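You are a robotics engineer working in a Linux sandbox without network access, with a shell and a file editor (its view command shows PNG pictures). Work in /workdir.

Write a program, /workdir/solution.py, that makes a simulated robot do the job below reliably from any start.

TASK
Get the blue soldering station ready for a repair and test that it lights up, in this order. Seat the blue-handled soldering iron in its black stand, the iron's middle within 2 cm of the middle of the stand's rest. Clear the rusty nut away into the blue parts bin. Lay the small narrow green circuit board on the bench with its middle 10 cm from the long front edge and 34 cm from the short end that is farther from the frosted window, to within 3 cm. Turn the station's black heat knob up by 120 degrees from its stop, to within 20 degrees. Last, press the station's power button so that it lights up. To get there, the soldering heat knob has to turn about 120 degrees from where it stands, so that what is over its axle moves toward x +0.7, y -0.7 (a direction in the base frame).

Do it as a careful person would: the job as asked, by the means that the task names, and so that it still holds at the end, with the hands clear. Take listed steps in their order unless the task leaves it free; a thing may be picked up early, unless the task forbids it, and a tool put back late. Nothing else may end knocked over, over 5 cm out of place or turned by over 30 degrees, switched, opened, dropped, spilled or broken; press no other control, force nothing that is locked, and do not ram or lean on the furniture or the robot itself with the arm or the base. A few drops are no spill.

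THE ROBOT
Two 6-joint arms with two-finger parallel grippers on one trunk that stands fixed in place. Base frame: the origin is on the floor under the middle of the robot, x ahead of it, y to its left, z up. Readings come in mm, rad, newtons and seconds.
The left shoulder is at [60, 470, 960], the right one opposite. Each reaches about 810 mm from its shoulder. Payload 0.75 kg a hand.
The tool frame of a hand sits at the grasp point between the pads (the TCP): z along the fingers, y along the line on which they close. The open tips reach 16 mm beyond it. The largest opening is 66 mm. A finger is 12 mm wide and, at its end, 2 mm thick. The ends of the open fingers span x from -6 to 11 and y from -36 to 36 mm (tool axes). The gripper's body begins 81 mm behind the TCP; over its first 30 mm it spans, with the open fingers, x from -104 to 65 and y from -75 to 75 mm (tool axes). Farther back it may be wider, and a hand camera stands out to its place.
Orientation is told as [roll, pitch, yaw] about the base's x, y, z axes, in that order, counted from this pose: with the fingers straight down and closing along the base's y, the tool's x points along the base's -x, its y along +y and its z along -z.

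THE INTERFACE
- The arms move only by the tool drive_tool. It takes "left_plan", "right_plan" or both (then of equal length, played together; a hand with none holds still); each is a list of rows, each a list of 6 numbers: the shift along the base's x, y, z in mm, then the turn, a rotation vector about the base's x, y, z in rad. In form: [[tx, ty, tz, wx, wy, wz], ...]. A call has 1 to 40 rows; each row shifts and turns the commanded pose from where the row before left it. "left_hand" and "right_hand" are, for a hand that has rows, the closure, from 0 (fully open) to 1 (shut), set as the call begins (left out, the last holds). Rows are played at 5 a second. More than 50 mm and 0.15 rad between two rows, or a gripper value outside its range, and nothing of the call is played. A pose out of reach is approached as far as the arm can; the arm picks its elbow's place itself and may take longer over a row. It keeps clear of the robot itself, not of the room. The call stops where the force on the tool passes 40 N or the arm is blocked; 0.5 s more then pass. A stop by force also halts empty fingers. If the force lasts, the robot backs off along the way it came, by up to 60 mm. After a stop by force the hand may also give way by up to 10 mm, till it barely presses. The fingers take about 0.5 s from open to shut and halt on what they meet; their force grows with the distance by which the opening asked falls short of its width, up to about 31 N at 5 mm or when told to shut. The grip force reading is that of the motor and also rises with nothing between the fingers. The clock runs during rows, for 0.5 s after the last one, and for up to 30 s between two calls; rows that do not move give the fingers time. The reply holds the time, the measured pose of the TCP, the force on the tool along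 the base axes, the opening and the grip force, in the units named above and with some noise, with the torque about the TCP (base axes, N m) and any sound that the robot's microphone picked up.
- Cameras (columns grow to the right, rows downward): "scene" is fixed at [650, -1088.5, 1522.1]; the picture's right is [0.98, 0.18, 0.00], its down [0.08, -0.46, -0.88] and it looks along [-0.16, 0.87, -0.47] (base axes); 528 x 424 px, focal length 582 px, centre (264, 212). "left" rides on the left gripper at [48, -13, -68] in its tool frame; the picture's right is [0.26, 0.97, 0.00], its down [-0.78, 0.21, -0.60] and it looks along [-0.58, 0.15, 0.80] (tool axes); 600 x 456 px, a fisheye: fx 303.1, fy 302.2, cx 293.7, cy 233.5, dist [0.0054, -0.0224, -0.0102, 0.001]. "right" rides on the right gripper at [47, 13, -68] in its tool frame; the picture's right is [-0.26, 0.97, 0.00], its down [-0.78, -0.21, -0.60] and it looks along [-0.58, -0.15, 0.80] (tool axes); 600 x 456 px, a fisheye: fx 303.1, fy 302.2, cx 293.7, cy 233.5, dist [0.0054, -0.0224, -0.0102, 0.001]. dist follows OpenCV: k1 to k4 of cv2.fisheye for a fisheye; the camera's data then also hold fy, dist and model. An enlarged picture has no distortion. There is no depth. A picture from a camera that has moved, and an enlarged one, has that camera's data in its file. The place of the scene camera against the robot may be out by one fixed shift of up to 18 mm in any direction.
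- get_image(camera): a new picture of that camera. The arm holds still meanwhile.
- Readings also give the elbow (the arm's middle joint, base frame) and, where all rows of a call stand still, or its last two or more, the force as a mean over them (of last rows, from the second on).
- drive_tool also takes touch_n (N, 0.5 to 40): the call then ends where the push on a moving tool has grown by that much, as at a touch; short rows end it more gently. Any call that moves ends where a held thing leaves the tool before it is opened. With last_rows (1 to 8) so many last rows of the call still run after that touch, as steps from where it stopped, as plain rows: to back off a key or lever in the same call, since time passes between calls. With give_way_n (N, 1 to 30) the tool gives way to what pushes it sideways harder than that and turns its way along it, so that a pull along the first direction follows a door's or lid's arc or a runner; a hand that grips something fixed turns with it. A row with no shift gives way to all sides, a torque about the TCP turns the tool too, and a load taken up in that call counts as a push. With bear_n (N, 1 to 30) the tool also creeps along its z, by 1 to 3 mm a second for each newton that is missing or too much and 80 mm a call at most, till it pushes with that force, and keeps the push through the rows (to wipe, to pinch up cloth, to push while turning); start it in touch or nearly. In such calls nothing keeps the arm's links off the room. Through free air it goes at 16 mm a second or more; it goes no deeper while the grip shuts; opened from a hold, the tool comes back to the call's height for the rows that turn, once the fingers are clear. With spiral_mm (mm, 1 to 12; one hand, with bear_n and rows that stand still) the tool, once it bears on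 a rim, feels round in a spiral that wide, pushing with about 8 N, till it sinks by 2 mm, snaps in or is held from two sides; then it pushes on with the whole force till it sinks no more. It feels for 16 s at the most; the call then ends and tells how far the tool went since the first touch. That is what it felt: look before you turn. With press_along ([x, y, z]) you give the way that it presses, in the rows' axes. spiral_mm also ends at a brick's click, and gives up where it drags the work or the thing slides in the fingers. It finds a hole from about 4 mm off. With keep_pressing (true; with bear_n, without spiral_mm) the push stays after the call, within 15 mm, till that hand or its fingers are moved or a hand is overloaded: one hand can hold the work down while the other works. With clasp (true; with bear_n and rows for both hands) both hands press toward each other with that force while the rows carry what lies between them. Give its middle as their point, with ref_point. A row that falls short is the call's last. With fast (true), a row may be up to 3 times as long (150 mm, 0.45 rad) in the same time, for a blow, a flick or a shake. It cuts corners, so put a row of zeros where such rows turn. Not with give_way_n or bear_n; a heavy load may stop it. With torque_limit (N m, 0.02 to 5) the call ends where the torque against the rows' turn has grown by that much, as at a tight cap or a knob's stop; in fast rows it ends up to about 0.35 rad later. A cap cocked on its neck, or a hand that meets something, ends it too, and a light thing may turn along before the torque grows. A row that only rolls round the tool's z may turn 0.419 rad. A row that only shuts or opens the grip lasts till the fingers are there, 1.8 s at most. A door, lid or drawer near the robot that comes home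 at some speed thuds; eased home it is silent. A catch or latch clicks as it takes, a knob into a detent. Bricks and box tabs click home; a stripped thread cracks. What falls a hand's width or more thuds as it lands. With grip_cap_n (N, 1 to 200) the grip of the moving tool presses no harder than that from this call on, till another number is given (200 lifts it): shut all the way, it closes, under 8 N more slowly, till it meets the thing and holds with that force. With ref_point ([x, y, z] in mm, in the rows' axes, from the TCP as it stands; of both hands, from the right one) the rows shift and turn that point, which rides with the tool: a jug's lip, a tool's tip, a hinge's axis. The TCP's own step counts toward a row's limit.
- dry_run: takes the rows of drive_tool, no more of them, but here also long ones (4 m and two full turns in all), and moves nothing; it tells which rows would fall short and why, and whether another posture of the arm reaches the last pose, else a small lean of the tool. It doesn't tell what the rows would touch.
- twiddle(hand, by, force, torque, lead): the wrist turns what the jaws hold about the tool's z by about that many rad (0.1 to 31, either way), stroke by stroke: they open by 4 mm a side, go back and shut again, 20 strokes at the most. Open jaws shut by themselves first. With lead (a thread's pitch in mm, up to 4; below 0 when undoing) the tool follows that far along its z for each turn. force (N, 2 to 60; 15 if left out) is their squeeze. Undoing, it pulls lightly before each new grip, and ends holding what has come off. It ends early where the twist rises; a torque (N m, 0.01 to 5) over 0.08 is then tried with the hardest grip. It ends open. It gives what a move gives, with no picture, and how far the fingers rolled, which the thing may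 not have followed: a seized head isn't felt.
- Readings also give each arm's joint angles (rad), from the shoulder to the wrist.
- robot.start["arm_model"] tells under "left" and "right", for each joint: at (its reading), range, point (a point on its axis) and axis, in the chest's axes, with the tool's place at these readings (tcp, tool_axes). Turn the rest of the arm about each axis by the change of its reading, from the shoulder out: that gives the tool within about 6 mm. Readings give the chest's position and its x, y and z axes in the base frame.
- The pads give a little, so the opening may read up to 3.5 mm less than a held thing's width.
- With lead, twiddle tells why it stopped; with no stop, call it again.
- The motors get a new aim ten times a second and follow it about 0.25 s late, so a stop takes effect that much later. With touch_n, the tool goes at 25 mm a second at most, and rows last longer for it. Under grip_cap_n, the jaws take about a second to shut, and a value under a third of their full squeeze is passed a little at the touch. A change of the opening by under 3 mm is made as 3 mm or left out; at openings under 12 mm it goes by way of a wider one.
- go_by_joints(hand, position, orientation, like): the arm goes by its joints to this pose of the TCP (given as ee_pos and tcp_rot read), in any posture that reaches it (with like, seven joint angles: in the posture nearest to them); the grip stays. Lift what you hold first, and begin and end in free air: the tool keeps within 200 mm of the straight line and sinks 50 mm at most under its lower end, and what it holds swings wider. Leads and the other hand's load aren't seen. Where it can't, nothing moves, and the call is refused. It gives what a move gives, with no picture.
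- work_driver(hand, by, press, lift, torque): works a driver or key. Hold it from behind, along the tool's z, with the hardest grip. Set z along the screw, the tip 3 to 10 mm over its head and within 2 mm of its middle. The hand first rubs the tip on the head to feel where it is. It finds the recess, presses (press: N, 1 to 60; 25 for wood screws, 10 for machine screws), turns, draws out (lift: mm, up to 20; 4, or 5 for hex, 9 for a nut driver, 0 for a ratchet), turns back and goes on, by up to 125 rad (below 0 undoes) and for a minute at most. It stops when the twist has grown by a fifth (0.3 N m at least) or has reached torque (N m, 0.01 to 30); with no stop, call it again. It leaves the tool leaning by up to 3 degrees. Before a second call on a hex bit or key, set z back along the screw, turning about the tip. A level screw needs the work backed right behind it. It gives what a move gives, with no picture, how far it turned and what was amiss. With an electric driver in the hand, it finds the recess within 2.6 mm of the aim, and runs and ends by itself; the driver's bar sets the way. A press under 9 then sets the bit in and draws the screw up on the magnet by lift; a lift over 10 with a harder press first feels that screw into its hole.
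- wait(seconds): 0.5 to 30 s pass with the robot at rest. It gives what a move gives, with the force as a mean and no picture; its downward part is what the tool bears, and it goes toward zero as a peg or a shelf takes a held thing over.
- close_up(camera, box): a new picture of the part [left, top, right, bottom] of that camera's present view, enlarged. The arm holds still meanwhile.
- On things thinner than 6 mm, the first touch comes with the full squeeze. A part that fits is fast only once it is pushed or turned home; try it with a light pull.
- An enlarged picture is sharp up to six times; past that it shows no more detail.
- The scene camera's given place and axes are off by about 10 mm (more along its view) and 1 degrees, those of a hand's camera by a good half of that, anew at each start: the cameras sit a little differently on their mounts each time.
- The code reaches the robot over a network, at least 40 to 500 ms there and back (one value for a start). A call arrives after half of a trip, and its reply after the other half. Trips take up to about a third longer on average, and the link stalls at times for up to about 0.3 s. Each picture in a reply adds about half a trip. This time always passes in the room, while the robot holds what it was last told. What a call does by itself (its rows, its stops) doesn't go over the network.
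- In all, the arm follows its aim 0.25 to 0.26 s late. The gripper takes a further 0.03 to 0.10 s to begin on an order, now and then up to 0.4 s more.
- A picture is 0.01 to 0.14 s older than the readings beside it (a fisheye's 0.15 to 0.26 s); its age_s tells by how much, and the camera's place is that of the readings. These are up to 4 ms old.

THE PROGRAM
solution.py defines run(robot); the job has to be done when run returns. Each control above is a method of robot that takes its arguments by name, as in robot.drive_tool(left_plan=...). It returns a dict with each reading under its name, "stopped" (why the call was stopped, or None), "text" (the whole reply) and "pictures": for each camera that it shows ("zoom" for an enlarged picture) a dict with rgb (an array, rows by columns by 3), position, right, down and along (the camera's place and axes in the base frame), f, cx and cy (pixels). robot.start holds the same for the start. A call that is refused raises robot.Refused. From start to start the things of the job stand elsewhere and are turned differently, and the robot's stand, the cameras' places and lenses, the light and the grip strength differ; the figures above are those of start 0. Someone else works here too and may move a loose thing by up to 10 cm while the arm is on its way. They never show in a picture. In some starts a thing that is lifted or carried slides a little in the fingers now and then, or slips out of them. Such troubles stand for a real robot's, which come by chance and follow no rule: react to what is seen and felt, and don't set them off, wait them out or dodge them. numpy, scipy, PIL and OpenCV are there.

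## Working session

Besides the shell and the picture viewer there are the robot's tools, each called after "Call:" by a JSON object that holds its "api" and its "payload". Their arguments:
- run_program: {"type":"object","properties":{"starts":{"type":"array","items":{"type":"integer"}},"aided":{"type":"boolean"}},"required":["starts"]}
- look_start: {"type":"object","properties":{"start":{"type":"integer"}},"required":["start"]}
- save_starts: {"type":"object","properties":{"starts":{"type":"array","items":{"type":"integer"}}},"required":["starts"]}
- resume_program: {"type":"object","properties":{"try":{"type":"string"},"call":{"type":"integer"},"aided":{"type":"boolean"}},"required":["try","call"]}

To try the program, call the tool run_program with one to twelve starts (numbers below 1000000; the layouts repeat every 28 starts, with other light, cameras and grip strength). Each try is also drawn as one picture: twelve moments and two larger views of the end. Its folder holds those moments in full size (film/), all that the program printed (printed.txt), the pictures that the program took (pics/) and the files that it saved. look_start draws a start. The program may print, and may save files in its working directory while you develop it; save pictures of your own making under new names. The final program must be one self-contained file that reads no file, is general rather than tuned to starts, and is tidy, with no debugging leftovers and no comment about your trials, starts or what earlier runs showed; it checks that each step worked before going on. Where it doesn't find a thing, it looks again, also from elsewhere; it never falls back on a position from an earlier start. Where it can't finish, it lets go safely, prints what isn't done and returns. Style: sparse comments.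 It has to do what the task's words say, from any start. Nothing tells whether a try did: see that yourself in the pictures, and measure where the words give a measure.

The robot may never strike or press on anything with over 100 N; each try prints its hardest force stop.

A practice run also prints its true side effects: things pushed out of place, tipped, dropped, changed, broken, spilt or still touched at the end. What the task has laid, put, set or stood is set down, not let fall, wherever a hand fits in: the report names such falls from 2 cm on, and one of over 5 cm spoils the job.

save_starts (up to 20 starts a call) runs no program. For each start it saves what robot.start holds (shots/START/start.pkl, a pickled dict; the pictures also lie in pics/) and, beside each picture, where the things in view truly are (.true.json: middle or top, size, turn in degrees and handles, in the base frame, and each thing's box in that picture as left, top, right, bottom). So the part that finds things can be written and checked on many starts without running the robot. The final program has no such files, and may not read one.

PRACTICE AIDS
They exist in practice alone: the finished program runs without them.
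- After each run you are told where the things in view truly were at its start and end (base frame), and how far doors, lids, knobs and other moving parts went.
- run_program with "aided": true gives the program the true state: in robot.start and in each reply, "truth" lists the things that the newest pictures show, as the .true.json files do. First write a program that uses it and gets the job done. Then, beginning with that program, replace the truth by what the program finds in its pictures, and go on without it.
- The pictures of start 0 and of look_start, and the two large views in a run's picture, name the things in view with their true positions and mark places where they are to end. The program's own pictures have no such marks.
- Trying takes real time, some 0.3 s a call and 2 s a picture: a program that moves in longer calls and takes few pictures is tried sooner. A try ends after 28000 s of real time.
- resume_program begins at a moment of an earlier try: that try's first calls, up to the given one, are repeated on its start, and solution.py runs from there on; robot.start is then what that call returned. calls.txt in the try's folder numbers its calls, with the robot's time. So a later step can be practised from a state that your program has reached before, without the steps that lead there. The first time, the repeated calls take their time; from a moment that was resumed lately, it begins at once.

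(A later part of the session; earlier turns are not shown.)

```bash
cd /workdir && cat src/c_things.py
```

```text
# ---------------------------------------------------------------- finding things

def colours(view):
    red, blue, light = view.red, view.blue, view.light
    bluish = (blue - red > np.where(light < -1, 0.75, 0.52)) & (blue > 0.22) & (light > -2)
    grey = (np.abs(red + 0.1) < 0.2) & (np.abs(blue - 0.18) < 0.27) & ~view.wood & ~bluish
    brown = (red > 0.08) & (blue < 0.2) & (light < -0.55) & (light > -2)
    ground = cv2.morphologyEx(light, cv2.MORPH_OPEN, np.ones((9, 9)))
    return {"glint": grey & (light > ground + 0.4) & (ground < -0.8), "wood": view.wood,
            "green": (red < -0.3) & (blue < 0.12), "brown": brown,
            "steel": bluish & (blue < 0.26 - 0.7 * red), "navy": bluish & (blue >= 0.26 - 0.7 * red),
            "dark": (grey & (light < -0.6) | (light <= -2)) & ~brown, "pale": grey & (light >= -0.6)}


def box(x, y, z):
    return np.array(list(itertools.product(x, y, z)), float)


def rod(sections, n=12):
    """A round body along x, from (x, radius) pairs."""
    angles = np.arange(n) * 2 * np.pi / n
    return np.array([(x, r * np.cos(a), r * np.sin(a)) for x, r in sections for a in angles])


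def mirrored(corners):
    return [np.array(corners, float) * [1, s, 1] for s in (-1, 1)]


class Shape:
    """Convex parts, each with a score for every colour that may show where it appears."""

    def __init__(self, height, footprint, turns, solids, *layers, sides=1, detail=160, kind=None):
        self.kind = kind or self
        self.height, self.footprint, self.turns, self.sides, self.detail = height, np.array(footprint, float), turns, sides, detail
        self.solids = np.array(solids, float)
        self.scores = [scores for scores, _ in layers]
        self.parts = [(k + 1, part) for k, (_, parts) in enumerate(layers) for part in parts]
        self.corners = np.concatenate([part for _, part in self.parts])
        self.middle = np.array([self.footprint[:2].mean(), 0, 0])
        self.radius = np.linalg.norm(self.corners - self.middle, axis=1).max()
        self.bounds = self.corners.min(0), self.corners.max(0)


FOREIGN = {"wood": -1, "pale": -1, "green": -1, "brown": -1, "steel": -1, "navy": -1}
V_PLATES = [[(x + t, y, z) for t in (-2, 2) for y, z in ((0, -22), (22, -22), (22, 17), (0, -4))] for x in (-29, 26)]

IRON = Shape(11, (-101, 15, 10), 2, [[(-101, -11, -11), (15, 11, 11)], [(15, -4, -4), (103, 4, 4)]],
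             ({**FOREIGN, "steel": 1, "navy": 0, "pale": -0.3},
              [rod([(-101, 5), (-89, 10), (5, 10)]), rod([(5, 10), (11, 11.5), (15, 11.5)])]),
             ({"dark": 1.5, "wood": -1, "steel": -1}, [rod([(-114, 2.5), (-103, 2.5)], 6)]))
STAND = Shape(31, (-46, 104, 35), 2,
              [[(-46, -35, -31), (104, 35, -21)], [(-31, -22, -21), (-27, 22, 18)], [(24, -22, -21), (28, 22, 18)]],
              ({**FOREIGN, "dark": 1, "glint": -2, "steel": 0, "brown": 0}, [box((-46, 104), (-35, 35), (-31, -21))]),
              ({**FOREIGN, "dark": 1, "glint": 8, "wood": -2.5, "pale": -0.3, "steel": 0, "brown": 0},
               [half for plate in V_PLATES for half in mirrored(plate)]))
NUT = Shape(6, (-11, 11, 11), 1, [[(-11, -11, -6), (11, 11, 6)]],
            ({**FOREIGN, "brown": 1, "dark": 0.3, "pale": 0.3}, [rod([(-6, 12), (6, 12)], 6)[:, [1, 2, 0]]]), sides=6)
BOARD = Shape(3.5, (-42, 42, 10), 1, [[(-42.5, -10, -3.5), (42.5, 10, 3.5)]],
              ({**FOREIGN, "green": 1, "pale": 0.3}, [box((-42.5, 42.5), (-10, 10), (1.5, 3.5))]), sides=2)
# How these two may lie after a fall.
NUT_ON_EDGE = Shape(10.5, (-11, 11, 6), 1, [[(-12, -6, -10.5), (12, 6, 10.5)]],
                    (NUT.scores[0], [NUT.corners @ rx(np.pi / 2)]), sides=2, kind=NUT)
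BOARD_UPTURNED = Shape(3.5, BOARD.footprint, 1, BOARD.solids,
                       ({**FOREIGN, "brown": 1.2, "pale": 0}, [box((-42.5, 42.5), (-10, 10), (-3.5, -2))]),
                       ({**FOREIGN, "brown": 1, "dark": 0.5}, [box((-36, 36), (-5.5, 5.5), (0, 2))]), sides=2, kind=BOARD)
BOARD_ON_EDGE = Shape(12, (-42, 42, 2), 1, [[(-42.5, -3.5, -10), (42.5, 3.5, 10)]],
                      ({**FOREIGN, "brown": 3, "green": 1, "dark": 0.3, "pale": 0.3, "wood": -0.5},
                       [box((-42.5, 42.5), (-1, 1), (-10, 10))]), sides=2, kind=BOARD)
BIN = Shape(62, (-117, 117, 75), 2,
            [[(-117, -75, -62), (117, 75, -59)], [(-117, -75, -62), (117, -68, 63)], [(-117, 68, -62), (117, 75, 63)],
             [(-117, -75, -62), (-110, 75, 63)], [(110, -75, -62), (117, 75, 63)]],
            ({**FOREIGN, "navy": 1, "steel": 0.2, "pale": -0.15, "dark": 0.2},
             [box((-113, 113), (-71, 71), (-62, 0)), box((-116, -112), (-75, 75), (0, 63)),
              *mirrored([(x, y, z) for y in (70, 75) for x, z in ((-113, 0), (113, 0), (116, 63), (-116, 63))])]))
DISPLAY = (-10.3, 44.7), (29, 49.6)
CONTROLS = [rod([(-15.5, 10.5), (0, 10.5)], 24) + [0, -26, 0], rod([(-3, 8.3), (0, 8.3)], 24) + [0, 34, 0], box((0, 0), *DISPLAY)]
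STATION = Shape(26, (0, 150, 65), 4, [[(0, -65, -26), (150, 65, 69)], [(-15, -37, -11), (0, -15, 11)]],
                ({**FOREIGN, "steel": 1, "navy": 0, "pale": -0.3}, [box((0, 150), (-65, 65), (-26, 69))]),
                ({**FOREIGN, "pale": 1, "dark": -0.3, "steel": -0.3}, [box((0, 0), (-63, 63), (-24, 67))]),
                ({"dark": 2, "pale": -2, "wood": -2}, CONTROLS))
PANEL = Shape(26, (0, 0, 65), 1, STATION.solids, ({"dark": 1, "brown": 1, "glint": 1, "pale": -1, "wood": -1}, CONTROLS), detail=480)


class Thing:
    def __init__(self, shape, p, R, score=0.0, quality=0.0, seen=0.0):
        self.shape, self.p, self.R = shape, np.asarray(p, float), R
        self.score, self.quality, self.seen = score, quality, seen

    def world(self, X):
        return self.p + np.asarray(X) @ self.R.T

    def held_by(self, p, R):
        return Thing(self.shape, p + R @ self.p, R @ self.R)


def evidence(view, scores):
    return (sum(view.colours[name] * np.float32(score) for name, score in scores.items()) * view.seen).astype(np.float32)


class Cutout:
    """A view's evidence for a shape, redrawn without distortion around the place where it is expected."""

    def __init__(self, view, shape, centre):
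        distance, size = np.linalg.norm(centre - view.p), shape.detail
        z = (centre - view.p) / distance
        x = unit(np.cross(view.R[:, 1], z))
        reach = np.tan(min(np.arcsin(min((1.1 * shape.radius + 15) / distance, 1)), 1.1))
        self.p, self.R, self.f, self.size = view.p, np.c_[x, np.cross(z, x), z], size / 2 / reach, size
        self.weight = (distance / self.f) ** 2 * 200 / max(distance, 120)
        grid = (np.arange(size) - size / 2) / self.f
        px = view.pixel(view.p + np.dstack(np.meshgrid(grid, grid, [1.0])) @ self.R.T).astype(np.float32)
        layers = [evidence(view, scores) for scores in shape.scores] + [view.seen.astype(np.float32)]
        *self.layers, self.seen = [cv2.remap(layer, px, None, cv2.INTER_LINEAR) for layer in layers]

    def draw(self, shape, p, R):
        label = np.zeros((self.size, self.size), np.uint8)
        for layer, part in shape.parts:
            X = (part @ R.T + p - self.p) @ self.R
            px = X[:, :2] / np.maximum(X[:, 2:], 10) * self.f + self.size / 2
            cv2.fillConvexPoly(label, cv2.convexHull((px * 16).astype(np.int32)), layer, shift=4)
        return label

    def score(self, shape, p, R):
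        label = self.draw(shape, p, R)
        return self.weight * sum(layer[label == k + 1].sum() for k, layer in enumerate(self.layers))


def fit(guess, views, moves=None, first_step=8.0):
    """Shift and turn a thing till its outline fits the views. Each move is a shift and a turn, for about 1 mm."""
    shape = guess.shape
    if moves is None:
        spin = 1.5 / shape.radius * UP
        moves = [[*guess.R[:, 0], 0, 0, 0], [*guess.R[:, 1], 0, 0, 0], [*np.cross(guess.R @ shape.middle, spin), *spin]]
    moves = np.array(moves, float)
    cutouts = [Cutout(view, shape, guess.world(shape.middle)) for view in views]
    cutouts = [c for c in cutouts if c.seen[c.draw(shape, guess.p, guess.R) > 0].any()]

    def pose(x):
        return guess.p + x @ moves[:, :3], Rotation.from_rotvec(x @ moves[:, 3:]).as_matrix() @ guess.R

    def score(x):
        return sum(c.score(shape, *pose(x)) for c in cutouts)

    x, step = np.zeros(len(moves)), first_step
    best, ways = score(x), [np.array(w) for w in itertools.product((-1, 0, 1), repeat=len(moves)) if 0 < np.abs(w).sum() < 3]
    for _ in range(40):
        before = best
        for way in ways:
            value = score(x + step * way)
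            if value > best:
                best, x = value, x + step * way
        step /= 1 if best > before else 2
        if step < 0.4:
            break
    if first_step > 2 and np.abs(x).max() > 6:
        # Scores can be compared only where the cutouts are centred on the things.
        return fit(Thing(shape, *pose(x)), views, moves, 2.0)
    shown = [(c, c.seen[c.draw(shape, *pose(x)) > 0]) for c in cutouts]
    area = sum(c.weight * seen.sum() for c, seen in shown)
    return Thing(shape, *pose(x), best, best / (area + 1e-6), max([seen.mean() for _, seen in shown if seen.size], default=0))


def settled(iron, views):
    """The iron refitted with every freedom but its roll."""
    shifts = [[*axis, 0, 0, 0] for axis in iron.R.T]
    return fit(iron, views, shifts + [[*np.cross(axis, 0.9 * iron.R[:, 0]), *axis / 50] for axis in iron.R.T[1:]], 2.0)


def streak(view, iron):
    """How clearly a straight bright line shows where the iron's shaft would be."""
    side = unit(np.cross(iron.R[:, 0], view.p - iron.p))
    X = iron.p + np.arange(22, 76)[:, None, None] * iron.R[:, 0] + np.linspace(-10, 10, 41)[:, None] * side
    rows = cv2.remap(view.light, view.pixel(X).astype(np.float32), None, cv2.INTER_LINEAR)
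    rows = rows[view.sample(view.seen, X[:, 10:31]).all(1)]
    if len(rows) < 15:
        return 0.02
    across = np.median(rows, 0)
    return max(across[k] - max(across[k - 8:k].min(), across[k + 1:k + 9].min()) for k in range(12, 29))


def reverse(thing, views):
    return fit(Thing(thing.shape, thing.world(2 * thing.shape.middle), thing.R @ rz(np.pi)), views, first_step=4.0)


def headed(iron, views):
    """The iron, or its reverse if the shaft shows at the other end."""
    return max(iron, reverse(iron, views), key=lambda iron: max(streak(view, iron) for view in views) + 2 * iron.quality)


def fit_raised(old, stand, views):
    """The iron on or beside its stand. One picture does not tell its height, so then it keeps the one it had."""
    fits = [fit(Thing(IRON, old.p, rz(bearing(old.R[:, 0])) @ ry(-np.arcsin(old.R[2, 0]))), views, first_step=4.0)]
    if len(views) == 1:
        return fits[0]
    lying = stand.R @ rz(np.pi * (stand.R[:, 0] @ old.R[:, 0] < 0))
    for ahead, dip in ((40, 0.1), (22, -0.3)):
        R = lying @ ry(dip)
        lever = ahead * R[:, 0]
        moves = [[*R[:, 0], 0, 0, 0]] + [[*np.cross(axis, lever) / 50, *axis / 50] for axis in (R[:, 1], UP)]
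        fits.append(fit(Thing(IRON, stand.p + lying @ [-28, 0, 9] + lever, R), views, moves, 4.0))
    return settled(max(fits, key=lambda iron: iron.score), views)


def plan_grid(cell, height):
    axes = [MAP_ORIGIN[i] + np.arange(0, MAP_SIZE[i], cell) for i in (0, 1)]
    return np.dstack(np.meshgrid(*axes, [height]))


def search(shape, views, allowed, height, tries=3):
    """The best fit among the places where the plan view at that height resembles the shape's footprint."""
    cell = 2 if shape.radius < 100 else 4
    X = plan_grid(cell, TOP + height)
    votes = sum(view.sample(evidence(view, shape.scores[0]), X) for view in views)
    plan = (votes / (0.3 + sum(view.sample(view.seen, X) * 1.0 for view in views))).astype(np.float32)
    back, front, side = shape.footprint
    length = (front - back) / 2
    span = np.arange(-(n := int(np.hypot(length, side) + 14) // cell), n + 1) * cell
    yaws, maps = np.arange(0, np.pi, np.pi / 24 if shape.sides < 6 else np.pi), []
    for yaw in yaws:
        local = np.abs(np.dstack(np.meshgrid(span, span)) @ rz(yaw)[:2, :2]) - [length, side]
        inner, ring = local.max(2) <= 0, (local.max(2) > 3) & (local.max(2) < 13)
        maps.append(cv2.filter2D(plan + 1, -1, inner / inner.sum() - 0.8 * ring / ring.sum()))
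    strength, found = np.max(maps, 0) * allowed(X), []
    for _ in range(tries):
        at = np.unravel_index(strength.argmax(), strength.shape)
        if strength[at] < 0.3:
            break
        yaw = yaws[np.argmax([m[at] for m in maps])]
        turned = [rz(yaw + 2 * np.pi * k / shape.turns) for k in range(shape.turns)] + [rz(yaw + np.pi / 6)] * (len(yaws) == 1)
        fits = [fit(Thing(shape, [*(X[at] - R @ shape.middle)[:2], TOP + shape.height], R), views) for R in turned]
        best = max(fits, key=lambda thing: thing.score)
        found.append((best.quality + strength[at], best))
        if found[-1][0] > 1.9:
            break
        strength[np.linalg.norm(X - X[at], axis=2) < length + 10] = 0
    return max(found, key=lambda pair: pair[0], default=(0, None))[1]


def find_bench(views, station):
    """The corner nearest to the robot, and axes along the long front edge, into the depth and up."""
    X = plan_grid(2, TOP)
    wood = np.sum([view.sample(morph(view.wood & view.seen, cv2.MORPH_OPEN, 5), X) for view in views], 0)
    floor = np.sum([view.sample(morph(view.colours["pale"] & view.seen, cv2.MORPH_OPEN, 5), X) for view in views], 0)
    # The bench's side and its shelf are of wood too, but where they show, some other view sees the floor.
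    rim = X[morph((wood > 0) & (floor == 0), cv2.MORPH_OPEN, 9) & morph(floor > 0, cv2.MORPH_DILATE, 7)]
    core = X[morph(wood - 2 * floor >= 3, cv2.MORPH_OPEN, 21)]

    def edge(normal):
        count, bins = np.histogram(rim @ normal, np.percentile(core @ normal, 3) + np.arange(-200, 30, 1.0))
        count = np.convolve(count, np.ones(7), "same")
        return count.max(), bins[count.argmax()] - 1

    if len(core):
        R = max((rz(np.radians(a) - np.pi / 2) @ station.R for a in np.arange(-15, 15, 0.25)),
                key=lambda R: edge(R[:, 0])[0] + edge(R[:, 1])[0])
        (end, u), (front, v) = edge(R[:, 0]), edge(R[:, 1])
        if end > 40 and front > 100:
            return R @ [u, v, TOP], R
    return None


def hidden_by(thing, eye, X):
    """Whether the thing's bounding box lies between the eye and the points X."""
    start, way = (eye - thing.p) @ thing.R, (X - eye) @ thing.R + 1e-9
    ends = np.stack([(bound - start) / way for bound in thing.shape.bounds])
    near, far = ends.min(0).max(-1), ends.max(0).min(-1)
    return (near < far) & (near < 1)


def distance_to(thing, X, solids=None):
    """Signed distance from the thing's solid boxes, or from the given ones."""
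    local = (X - thing.p) @ thing.R
    out = []
    for low, high in thing.shape.solids if solids is None else solids:
        beyond = np.maximum(low - local, local - high)
        out.append(np.linalg.norm(np.maximum(beyond, 0), axis=-1) + np.minimum(beyond.max(-1), 0))
    return np.min(out, 0)


def outline(view, things, with_solids=False):
    mask = np.zeros(view.seen.shape, np.uint8)
    for thing in things:
        for part in [part for _, part in thing.shape.parts] + [box(*solid.T) for solid in thing.shape.solids if with_solids]:
            px = view.pixel(thing.world(wire(part)))
            if np.abs(px).max() < 1200:
                cv2.fillConvexPoly(mask, cv2.convexHull(px.astype(np.int32)), 1)
    return mask > 0


def without(view, things):
    """The view with these things blanked out."""
    view = copy.copy(view)
    view.seen = view.seen & ~(morph(outline(view, things, True), cv2.MORPH_DILATE, 13) & ~view.wood)
    return view


def lead_marks(view, things):
    """For each pixel, the angle to the middle of the nearest thin dark line, and that to anything dark or hidden."""
    bright = np.where(view.seen, view.light + np.maximum(view.blue, 0), -3).astype(np.float32)
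    around = cv2.morphologyEx(bright, cv2.MORPH_CLOSE, cv2.getStructuringElement(cv2.MORPH_ELLIPSE, (21, 21)))
    thin = (bright < around - 0.4) & (bright < -0.45) & (view.light < -0.78)
    black = [Thing(PANEL, t.p, t.R) if t.shape is STATION else t for t in things if t.shape not in (IRON, BOARD, BIN)]
    thin &= view.seen & ~view.colours["green"] & ~view.colours["brown"] & ~morph(outline(view, black), cv2.MORPH_DILATE, 5)
    depth = blur(cv2.distanceTransform(thin.astype(np.uint8), cv2.DIST_L2, 3), 0.8)
    middle = thin & (depth > cv2.dilate(depth, np.ones((5, 5))) - 0.6)
    return [cv2.distanceTransform((~mask).astype(np.uint8), cv2.DIST_L2, 3) / view.camera.f[0]
            for mask in (middle, thin | (bright < -0.7))]


def thinned(X):
    for _ in range(2):
        X = np.array([X[near].mean(0) for near in cKDTree(X).query_ball_point(X, 10)])
    return X


def bridges(X):
    """Curves between the strands' ends that face each other; the lead does not show where it touches a dark thing."""
    ends, curves = [], [X[:0]]
    for point, near in zip(X, cKDTree(X).query_ball_point(X, 18)):
        rays = [unit(point - other) for other in X[near] if np.linalg.norm(point - other) > 7]
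        if rays and np.linalg.norm(np.mean(rays, 0)) > 0.9 and all(np.linalg.norm(point - end) > 2 for end, _ in ends):
            ends.append((point, unit(np.mean(rays, 0))))
    t = np.linspace(0, 1, 13)[:, None]
    for (a, from_a), (b, from_b) in itertools.combinations(ends, 2):
        length = np.linalg.norm(b - a)
        if length < 60 and min(from_a @ (b - a), from_b @ (a - b)) > 0.6 * length:
            curves.append(a + t * t * (3 - 2 * t) * (b - a) + length * t * (1 - t) * ((1 - t) * from_a + t * from_b))
    return np.concatenate(curves)


def joined(X):
    """The points that form long strands, with the short gaps between them filled."""
    links = minimum_spanning_tree(cKDTree(X).sparse_distance_matrix(cKDTree(X), 46)).tocoo()
    label = connected_components(links, directed=False)[1]
    long = np.isin(label, [k for k in np.unique(label) if np.linalg.norm(np.ptp(X[label == k], axis=0)) > 45])
    gaps = long[links.row] & (links.data > 8)
    return np.concatenate([X[long], bridges(X[long]), *np.linspace(X[links.row[gaps]], X[links.col[gaps]], 9)[1:-1]])


def skirting(X, nut):
    """The lead's points, with those that would lie in the nut moved out beside it."""
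    outward = (X - nut.p) * [1, 1, 0]
    distance = np.linalg.norm(outward, axis=1, keepdims=True) + 1e-9
    return X + outward / distance * np.maximum(0, 13 - distance) * (X[:, 2:] < TOP + 25)


def trace_lead(views, corner, axes, things):
    """Points that look like a thin dark line from several places, like nothing else from any, and explain those lines best."""
    grid = np.stack(np.meshgrid(np.arange(-80, 420, 4.0), np.arange(-80, 420, 4.0), np.arange(-38, 150, 4.0)), -1)
    X = (corner + grid[(grid[..., 2] > 0) | (grid[..., :2].min(-1) < 0)] @ axes.T).astype(np.float32)
    marks = [lead_marks(view, things) for view in views]
    for view, (_, blocked) in zip(views, marks):
        X = X[view.sample(blocked * view.wood, X) * np.linalg.norm(X - view.p, axis=1) < 3.5]
    X = X[np.min([distance_to(thing, X) for thing in things], 0) > 2]
    hits, sight, denied = [], np.zeros(X.shape), False
    for view, (line, blocked) in zip(views, marks):
        reach = np.linalg.norm(X - view.p, axis=1)
        hits.append(np.maximum(0, 1 - ((1 - view.sample(1 - line, X)) * reach / 4.5) ** 2))
        denied |= ~np.any([hidden_by(thing, view.p, X) for thing in things], 0) & (view.sample(blocked, X) * reach > 3.5)
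        sight += hits[-1][:, None] * (X - view.p) / reach[:, None]
    votes = np.sum(hits, 0)
    keep = ~denied & (votes > 1.4) & (np.linalg.norm(sight, axis=1) < 0.985 * votes)
    X, votes, wins = X[keep], votes[keep], 0
    for view, hit in zip(views, np.array(hits)[:, keep] > 0.3):
        best = np.zeros(view.seen.shape, np.float32)
        np.maximum.at(best, tuple(np.rint(view.pixel(X[hit])).astype(int).T[::-1]), votes[hit])
        wins += hit & (votes > view.sample(cv2.dilate(best, np.ones((7, 7))), X) - 0.35)
    return joined(thinned(X[wins >= 2])) if np.any(wins >= 2) else X[:0]
```

```bash
cd /workdir && cat src/e_cell.py
```

```text
# ---------------------------------------------------------------- the workplace

NAMES = {IRON: "iron", STAND: "stand", NUT: "nut", BOARD: "circuit board", BIN: "bin", STATION: "station"}
# The height at which a thing is sought in the plan view, and the least quality of a fit that counts.
SOUGHT = {IRON: (11, 0.4), STAND: (8, 0.6), NUT: (6, 0.35), BOARD: (7, 0.5), BIN: (50, 0.55), STATION: (95, 0.5)}
# Places to look from, in rounds: how far before the station, to its left and over the bench, and the hand's turn.
SURVEY = [[(235, -60, 195, 0), (130, 30, 180, 0), (240, 150, 190, 0), (170, 235, 180, 0.25)],
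          [(290, 220, 220, -0.4), (280, 40, 220, 0.4)], [(200, -120, 200, 0.5), (200, 80, 170, -0.5)]]
# Bench places from which every part of the lead shows at least three times: along, deep, the hand's turn in degrees, height.
SCAN = [(200, 0, 70, 200), (20, 0, 90, 200), (80, 100, 110, 200), (200, 150, 130, 250), (200, 200, 50, 200), (20, 200, 50, 200)]
LEFT_SURVEY = [(30, 230, 0, 205), (70, 110, 15, 180), (110, 170, -25, 190), (60, 60, 45, 210), (20, 130, -35, 220), (100, 40, 0, 190)]
MISLEADING = {IRON: (STATION, BIN), STAND: (IRON,), NUT: (STAND,), BOARD: (IRON, NUT)}
FORMS = {NUT: (NUT, NUT_ON_EDGE), BOARD: (BOARD, BOARD_UPTURNED)}


class Way:
    """A pose of the hand, the opening for it, and the offset from which it is approached in a straight line."""

    def __init__(self, cost, p, R, gap, back, swing=(0, 0, 0)):
        self.cost, self.p, self.R, self.gap, self.back, self.swing = cost, p, R, gap, back, np.array(swing, float)

    def at(self, share):
        return self.p + share * self.back, Rotation.from_rotvec(share * self.swing).as_matrix() @ self.R

    def follow(self, old, new):
        """Keep the pose relative to a thing that turns out to stand elsewhere."""
        alike = [new.R @ rz(2 * np.pi * k / new.shape.sides) @ old.R.T for k in range(new.shape.sides)]
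        swing = max(alike, key=np.trace)
        self.p, self.R = new.p + swing @ (self.p - old.p), swing @ self.R

    def allow_for(self, old, new):
        """Keep the load's pose although it turns out to lie differently in the hand."""
        goal = old.held_by(self.p, self.R)
        self.R = goal.R @ new.R.T
        self.p = goal.p - self.R @ new.p


def strain(q):
    return 15 * max(0, 0.85 - q[2]) + 20 * max(0, q[4] - 2.05) + 10 * max(0, 0.5 - q[4])


class Workplace:
    """What is known of the bench, and how the arms get about on it."""

    def __init__(self, robot):
        self.robot = robot
        self.left, self.right = Arm(robot, "left"), Arm(robot, "right")
        self.things, self.views, self.lead = {}, [], None
        self.corner = self.axes = self.grain = self.home = None
        self.loose, self.missing, self.working = [BIN, STAND, IRON, NUT, BOARD], [], self.right

    def spot(self, along, deep, high=0.0):
        return self.corner + self.axes @ [along, deep, high]

    def heading(self, degrees):
        """A direction counted from the bench's front edge."""
        return bearing(self.axes[:, 0]) + np.radians(degrees)

    def vantage(self, arm, point, heading, height=180):
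        """The most upright hand that looks at this point of the bench from that height."""
        point = np.array([*point[:2], TOP])
        outward = unit((point - SHOULDER[arm.side]) * [1, 1, 0])
        for bend, swing, tilt in itertools.product((0.75, 0.45), (0, 0.4, -0.4), degrees(0, 48, 3)):
            R = turn(np.cross(outward, UP), tilt) @ hand_rot(heading + swing)
            q = arm.solve(point - R @ [-20, 0, height / np.cos(tilt)], R)
            if q is not None and q[2] > bend and q[4] < 2.1 and (arm.load is None or abs(q[5] - arm.q[5]) < 2):
                return q
        raise Trouble("a place to look from is out of reach")

    def sight_station(self, arm):
        """Look round from high up till the station shows."""
        shots = []
        for x, y, heading in ((350, -200, 45), (350, -200, 10), (350, -200, 80), (420, -280, 45), (330, -100, 25)):
            arm.jump(np.array([x, y, 1170.0]), hand_rot(np.radians(heading)))
            shots.append(arm.snap())
            arm.camera.learn_tint([shot[0] for shot in shots])
            station = search(STATION, [arm.view(shots[-1])], lambda X: True, SOUGHT[STATION][0])
            if station and station.quality > SOUGHT[STATION][1]:
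                return station, shots[-1]
        raise Trouble("the station is not in sight")

    def survey(self):
        """Map the bench's grain and find its edges, with more pictures if the first ones do not do."""
        arm = self.right
        station, *shots = self.sight_station(arm)
        facing = bearing(station.R[:, 0])
        for places in SURVEY:
            for out, aside, high, swing in places:
                arm.follow(arm.glide(arm.q, self.vantage(arm, station.world([-out, aside, 0]), facing + swing, high)))
                shots.append(arm.snap())
            if not arm.calibrate(shots):
                continue
            self.views, n = [arm.view(shot) for shot in shots], len(shots)
            shared = np.kron(np.ones((n, n)), offset_doubt(arm.side, arm.read, 0.05, 3))
            if align(self.views, shared + np.eye(6 * n) * 0.004**2, (25, 8, 4))[1].mean() < 0.4:
                continue
            station = fit(station, self.views)
            if bench := find_bench(self.views, station):
                break
        else:
            raise Trouble("the bench cannot be made out")
        arm.offset, arm.doubt, arm.checked_at = self.views[-1].offset, np.eye(6) * 0.003**2, arm.read
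        self.grain, self.things[STATION], (self.corner, self.axes) = merge_grain(self.views), station, bench
        for shape in self.loose:
            self.find(shape, self.views)

    def wake_left(self):
        """Calibrate the left camera and find its place on the bench's map."""
        arm = self.left
        self.hand_over(arm)
        arm.jump(np.array([350, 250, 1170.0]), hand_rot(-np.pi / 4))
        shots = [arm.snap()]
        for along, deep, swing, high in LEFT_SURVEY:
            arm.follow(arm.glide(arm.q, self.vantage(arm, self.spot(along, deep), self.heading(swing), high)))
            shots.append(arm.snap())
            if len(shots) > 2 and arm.calibrate(shots):
                views = [view for view in map(arm.view, shots[:0:-1]) if self.locate(arm, view)]
                if len(views) > 1:
                    self.views += views
                    return
        raise Trouble("the left camera does not know the bench")

    def locate(self, arm, view):
        """Match the view with the bench's map. A miss along the grain agrees in part, so a wide search checks the narrow one."""
        moved = np.linalg.norm(view.q - arm.checked_at)
        doubt = arm.doubt + offset_doubt(arm.side, view.q, 0.003 + 0.012 * moved, 0.7 + 2.5 * moved)
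        known, prior, most = np.trace(arm.doubt) < 0.04**2, arm.offset, 0
        for reaches in [(10, 4)] * int(known) + [(45, 12, 4)]:
            view.place(prior)
            new_doubt, agreeing = align([view], doubt, reaches, self.grain)
            if agreeing.mean() > 0.4 and agreeing.sum() > 1.5 * most:
                arm.offset, arm.doubt, arm.checked_at, most = view.offset, new_doubt, view.q, agreeing.sum()
        view.place(arm.offset)
        return most > 0

    def look(self, arm):
        view = arm.view(arm.snap())
        self.locate(arm, view)
        if arm.load is not None:
            self.check_load(arm, view)
            view = without(view, [arm.load.held_by(*arm.pose)])
        self.views.append(view)
        return view

    def check_load(self, arm, view):
        """See how far the load has slid or swung between the pads; one picture does not tell how deep it lies."""
        (p, R), shape = arm.pose, arm.load.shape
        guess = arm.load.held_by(p, R)
        moves = [[*R[:, 0], 0, 0, 0], [*np.cross(R[:, 1], guess.p - p) / 50, *R[:, 1] / 50]]
        thing, still = (fit(guess, [self.apart(view, shape)], moves[:1 if shape.kind is NUT else 2], step) for step in (4.0, 0.0))
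        if thing.quality > SOUGHT[shape.kind][1] and thing.seen > 0.3 and thing.score > 1.04 * still.score:
            arm.load = Thing(shape, (thing.p - p) @ R, R.T @ thing.R, quality=thing.quality)

    def apart(self, view, shape):
        """The view without the things that could pass for this one, or that lie on it."""
        return without(view, [self.things[other] for other in MISLEADING.get(shape, ()) if other in self.things])

    def find(self, shape, views, reach=160, forms=None):
        """Update a thing that stands on the bench, within reach of its last place, from these views; whether it was seen."""
        height, least = SOUGHT[shape]
        old, deepest = self.things.get(shape), 520 if shape is BIN else 380
        views = [self.apart(view, shape) for view in views]
        others = [self.things[other] for other in (STATION, BIN) if other in self.things and other is not shape]

        def allowed(X):
            at = (X - self.corner) @ self.axes
            inside = (at[..., 0] > -10) & (at[..., 0] < 600) & (at[..., 1] > -10) & (at[..., 1] < deepest)
            near = np.any([np.linalg.norm(X - view.p, axis=-1) < 360 + 2 * shape.radius for view in views], 0)
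            if old:
                near &= np.linalg.norm((X - old.p)[..., :2], axis=-1) < reach
            return inside & near & ~np.any([np.all([hidden_by(t, view.p, X) for view in views], 0) for t in others], 0)

        seated = self.home and np.linalg.norm(self.things[IRON].p - self.things[STAND].p) < 110
        # A seated iron hides half of its stand.
        enough = 0.3 if shape is STAND and seated else 0.5
        if shape is IRON and seated:
            thing = fit_raised(old, self.things[STAND], views)
            raised = thing.p[2] > TOP + 17
            if raised and thing.quality > 0.6 and thing.seen > 0.3:
                self.things[IRON] = thing
                return True
            if raised and len(views) == 1:
                return False
        for form in forms or FORMS.get(shape, [shape]):
            guess = old and Thing(form, [*old.p[:2], TOP + form.height], rz(bearing(old.R[:, 0])))
            thing = guess and fit(guess, views)
            still = old and np.linalg.norm(thing.p - guess.p) < 8
            found = [thing] if old and thing.seen > (0.12 if still else enough) else []
            if not found or not still or thing.quality < least + 0.15:
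                thing = search(form, views, allowed, height)
                found += [thing] if thing and thing.seen > enough and allowed(thing.p) else []
            if shape in (STAND, IRON) and self.home:
                found = [thing if thing.R[:, 0] @ old.R[:, 0] > 0 else reverse(thing, views) for thing in found]
            if found := [thing for thing in found if thing.quality > least]:
                thing = max(found, key=lambda thing: thing.score)
                self.things[shape] = headed(thing, views) if shape is IRON and not self.home else thing
                return True
        return False

    def hunt(self, arm, shape):
        """Look for a thing from more and more places."""
        views, facing = [], bearing(-arm.pose[1][:, 0]) if arm.load else self.heading(90 if arm is self.right else 0)
        places = [self.things[shape].p + rz(facing) @ [0, s * (40 + 0.65 * shape.radius), 0] for s in (-1, 1) if shape in self.things]
        places += [self.spot(*place)
                   for place in ((100, 60), (100, 190), (300, 50), (280, 190), (450, 120))[:5 if arm is self.right else 2]]
        for place, swing in zip(places, itertools.cycle((0.2, -0.2))):
            self.travel(arm, self.vantage(arm, place, facing + swing))
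            views.append(self.look(arm))
            if self.find(shape, views[-2:], 160 if len(views) < 3 else np.inf):
                return
        # On its edge the board shows so faintly that it takes all of these views.
        if shape is not BOARD or not self.find(shape, views, forms=[BOARD_ON_EDGE]):
            raise Trouble(f"the {NAMES[shape]} is not in sight")

    def scan(self, keep=False):
        """Look over the bench afresh, and trace the lead."""
        arm, self.views = self.right, self.views if keep else []
        arm.set_gap(OPEN)
        for along, deep, swing, high in SCAN:
            self.travel(arm, self.vantage(arm, self.spot(along, deep), self.heading(swing), high), floor=140)
            self.look(arm)
        self.missing = [shape for shape in (STATION, *self.loose) if not self.find(shape, self.views)]
        X = trace_lead(self.views, self.corner, self.axes, list(self.things.values()))
        X = X[distance_to(self.things[STATION], X, [((0, -70, -30), (300, 55, 200))]) > 0]
        if NUT in self.loose and NUT not in self.missing:
            X = skirting(X, self.things[NUT])
        if IRON not in self.missing:
            X = np.concatenate([X, self.things[IRON].world(np.outer(np.arange(-125, -102, 4), [1, 0, 0]))])
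        self.lead = cKDTree(X) if len(X) else None

    def make_sure(self, *shapes):
        for shape in shapes:
            if shape in self.missing:
                self.hunt(self.right, shape)

    def near_lead(self, thing):
        """How near to a thing the lead passes, seen from above."""
        if self.lead is None:
            return np.inf
        return distance_to(thing, self.lead.data * [1, 1, 0] + thing.p[2] * UP).min()

    def snare(self, p, R, gap):
        """From 0 to 1, how surely the lead runs between the fingers, so that the closed hand would carry it off."""
        if self.lead is None:
            return 0
        X, width = (self.lead.data - p) @ R, np.where(self.lead.data[:, 2] < TOP + 9, 10, 14)
        between = (np.abs(X[:, 1]) < gap / 2 + 3) & (X[:, 2] > -75) & (X[:, 2] < 20)
        return min(1, (width - np.abs(X[:, 0] - 4.5))[between].max(initial=0) / 6)

    def shove(self, start, end):
        """How far fingers that go this way over the bench would push the lead before them."""
        X, low = np.linspace(start, end, 16), self.lead.data[self.lead.data[:, 2] < TOP + 45]
        distance = np.linalg.norm((X[:, None] - low)[..., :2], axis=-1).min(1, initial=50)
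        hit = distance < min(distance[0] - 2, 14)
        return np.linalg.norm(end - X[hit.argmax()]) * hit.any()

    def balls(self, arm, path, gap):
        balls = hand_balls(arm.side, round(gap))
        if arm.load is not None:
            held = np.concatenate([padded(low, high, min(high - low) / 2) for low, high in arm.load.shape.solids])
            balls = np.concatenate([balls, np.c_[arm.load.world(held[:, :3]), held[:, 3]]])
        links = [chain(arm.side, q) for q in path]
        X = np.array([np.concatenate([p + balls[:, :3] @ R.T, np.linspace(wrist, elbow, 7)]) for elbow, wrist, p, R in links])
        return X, np.r_[balls[:, 3], [35] * 7], len(hand_balls(arm.side, round(gap)))

    def clearance(self, arm, path, gap, skip=(), rests_on=(), floor=None):
        """For each pose, the least distance to solid things, and that to the lead."""
        X, radius, own = self.balls(arm, path, gap)
        height = X[..., 2] - radius - TOP
        bulky = radius > 7.5
        bulky[own:-7] = False
        solid = height[:, bulky].min(1)
        far_end = np.maximum(490 - (X - self.corner) @ self.axes[:, 0] - radius, height - 50)
        solid = np.minimum(solid, far_end[:, bulky].min(1))
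        for shape, thing in self.things.items():
            if shape not in skip and (arm.load is None or shape is not arm.load.shape.kind):
                distance = distance_to(thing, X, thing.shape.solids[int(shape is floor):]) - radius
                solid = np.minimum(solid, (distance[:, :own] if shape in rests_on else distance).min(1))
        lead = np.full(len(X), 30.0)
        if self.lead is not None and (arm.load is None or arm.load.shape not in (IRON, STAND)):
            lead = np.minimum(lead, (self.lead.query(X, distance_upper_bound=65)[0] - radius).min(1))
        return solid, lead

    def crowding(self, arm, path, gap, **contacts):
        solid, lead = (distance.min() for distance in self.clearance(arm, path, gap, **contacts))
        return max(0, 14 - solid) ** 2 / 10 + 40 * (solid < 0) + 1.3 * max(0, 9 - lead)

    def best_way(self, arm, ways, **contacts):
        """The cheapest of the ways, counting in the arm's strain and what the hand would come near."""
        ranked, best = [], None
        for way in ways:
            q = arm.solve(way.p, way.R)
            if q is not None:
                way.cost += strain(q) + (40 * self.snare(way.p, way.R, way.gap) if arm.load is None else 0)
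                ranked.append((way, q))
        for way, q in sorted(ranked, key=lambda pair: pair[0].cost):
            if best and way.cost >= best.cost:
                break
            path = [arm.solve(*way.at(share)) for share in np.linspace(0, 1, 2 + int(np.linalg.norm(way.back) / 13))]
            if any(q is None for q in path) or best and way.cost + self.crowding(arm, [q], way.gap, **contacts) >= best.cost:
                continue
            way.cost += max(self.crowding(arm, path, way.gap, **contacts), self.crowding(arm, [q], min(way.gap, 20), **contacts))
            best = way if not best or way.cost < best.cost else best
        return best

    def park(self, arm):
        self.travel(arm, nearest(arm.side, SHOULDER[arm.side] * [1, 0.9, 1] + [290, 0, 185], hand_rot(0)), floor=140)

    def hand_over(self, arm):
        """Take the other hand out of this one's way."""
        if self.working is not arm:
            self.park(self.working)
            self.working = arm

    def travel(self, arm, goal, within=np.inf, floor=0):
        """Go to these joint angles, swinging up from the shoulder no higher than the way requires."""

        def raised(q, level):
            for _ in range(3):
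                X, radius, _ = self.balls(arm, [q], arm.gap)
                lack = TOP + level - (X[0, :, 2] - radius).min()
                q = q - [0, max(lack, 0) / np.hypot(*(X[0, 0] - SHOULDER[arm.side])[:2]), 0, 0, 0, 0]
            return q

        self.hand_over(arm)
        for _ in range(1 if arm.load else 3):
            start, routes = arm.q, []
            for level in [level for level in (12, 35, 60, 85, 110, 140, 170, 200) if level >= floor]:
                middle = [raised(q, level) for q in [start] + arm.glide(start, goal)]
                path = arm.glide(start, middle[0], 15) + middle + arm.glide(middle[-1], goal, 15)
                solid, lead = self.clearance(arm, path, arm.gap)
                lack = max(0, min(16, solid[0] - 1, solid[-1] - 1) - solid.min()) * 3
                lack += max(0, min(12, lead[0] - 1, lead[-1] - 1) - lead.min())
                routes.append((lack + level / 100, path))
                if lack == 0:
                    break
            path = min(routes, key=lambda route: route[0])[1]
            stopped = arm.follow(self.sloped(arm, path) if arm.load and arm.load.shape is BOARD else path, within)
            if not stopped or self.lost(arm):
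                return
        raise Trouble(f"the {arm.side} arm is held up: {stopped}")

    def sloped(self, arm, path):
        """The path, coming down as soon as the way is clear, so that a load that slips does not fall far."""
        for k in range(len(path) // 2, len(path) - 1):
            slope = arm.glide(path[k], path[-1], 20)
            if np.min(self.clearance(arm, slope, arm.gap)) > 20:
                return path[:k + 1] + slope
        return path

    def approach(self, arm, way):
        self.travel(arm, nearest(arm.side, *way.at(1)), within=5)

    def lost(self, arm):
        return arm.load is not None and (arm.gap < 4.5 and arm.load.shape is not STAND or arm.squeeze < 5)

    def straight(self, arm, *poses, step=8, **options):
        path, start = [], arm.pose
        for pose in poses:
            path += arm.line(start, pose, step) or arm.glide(path[-1] if path else arm.q, nearest(arm.side, *pose), step)
            start = pose
        return arm.follow(path, **options)
```

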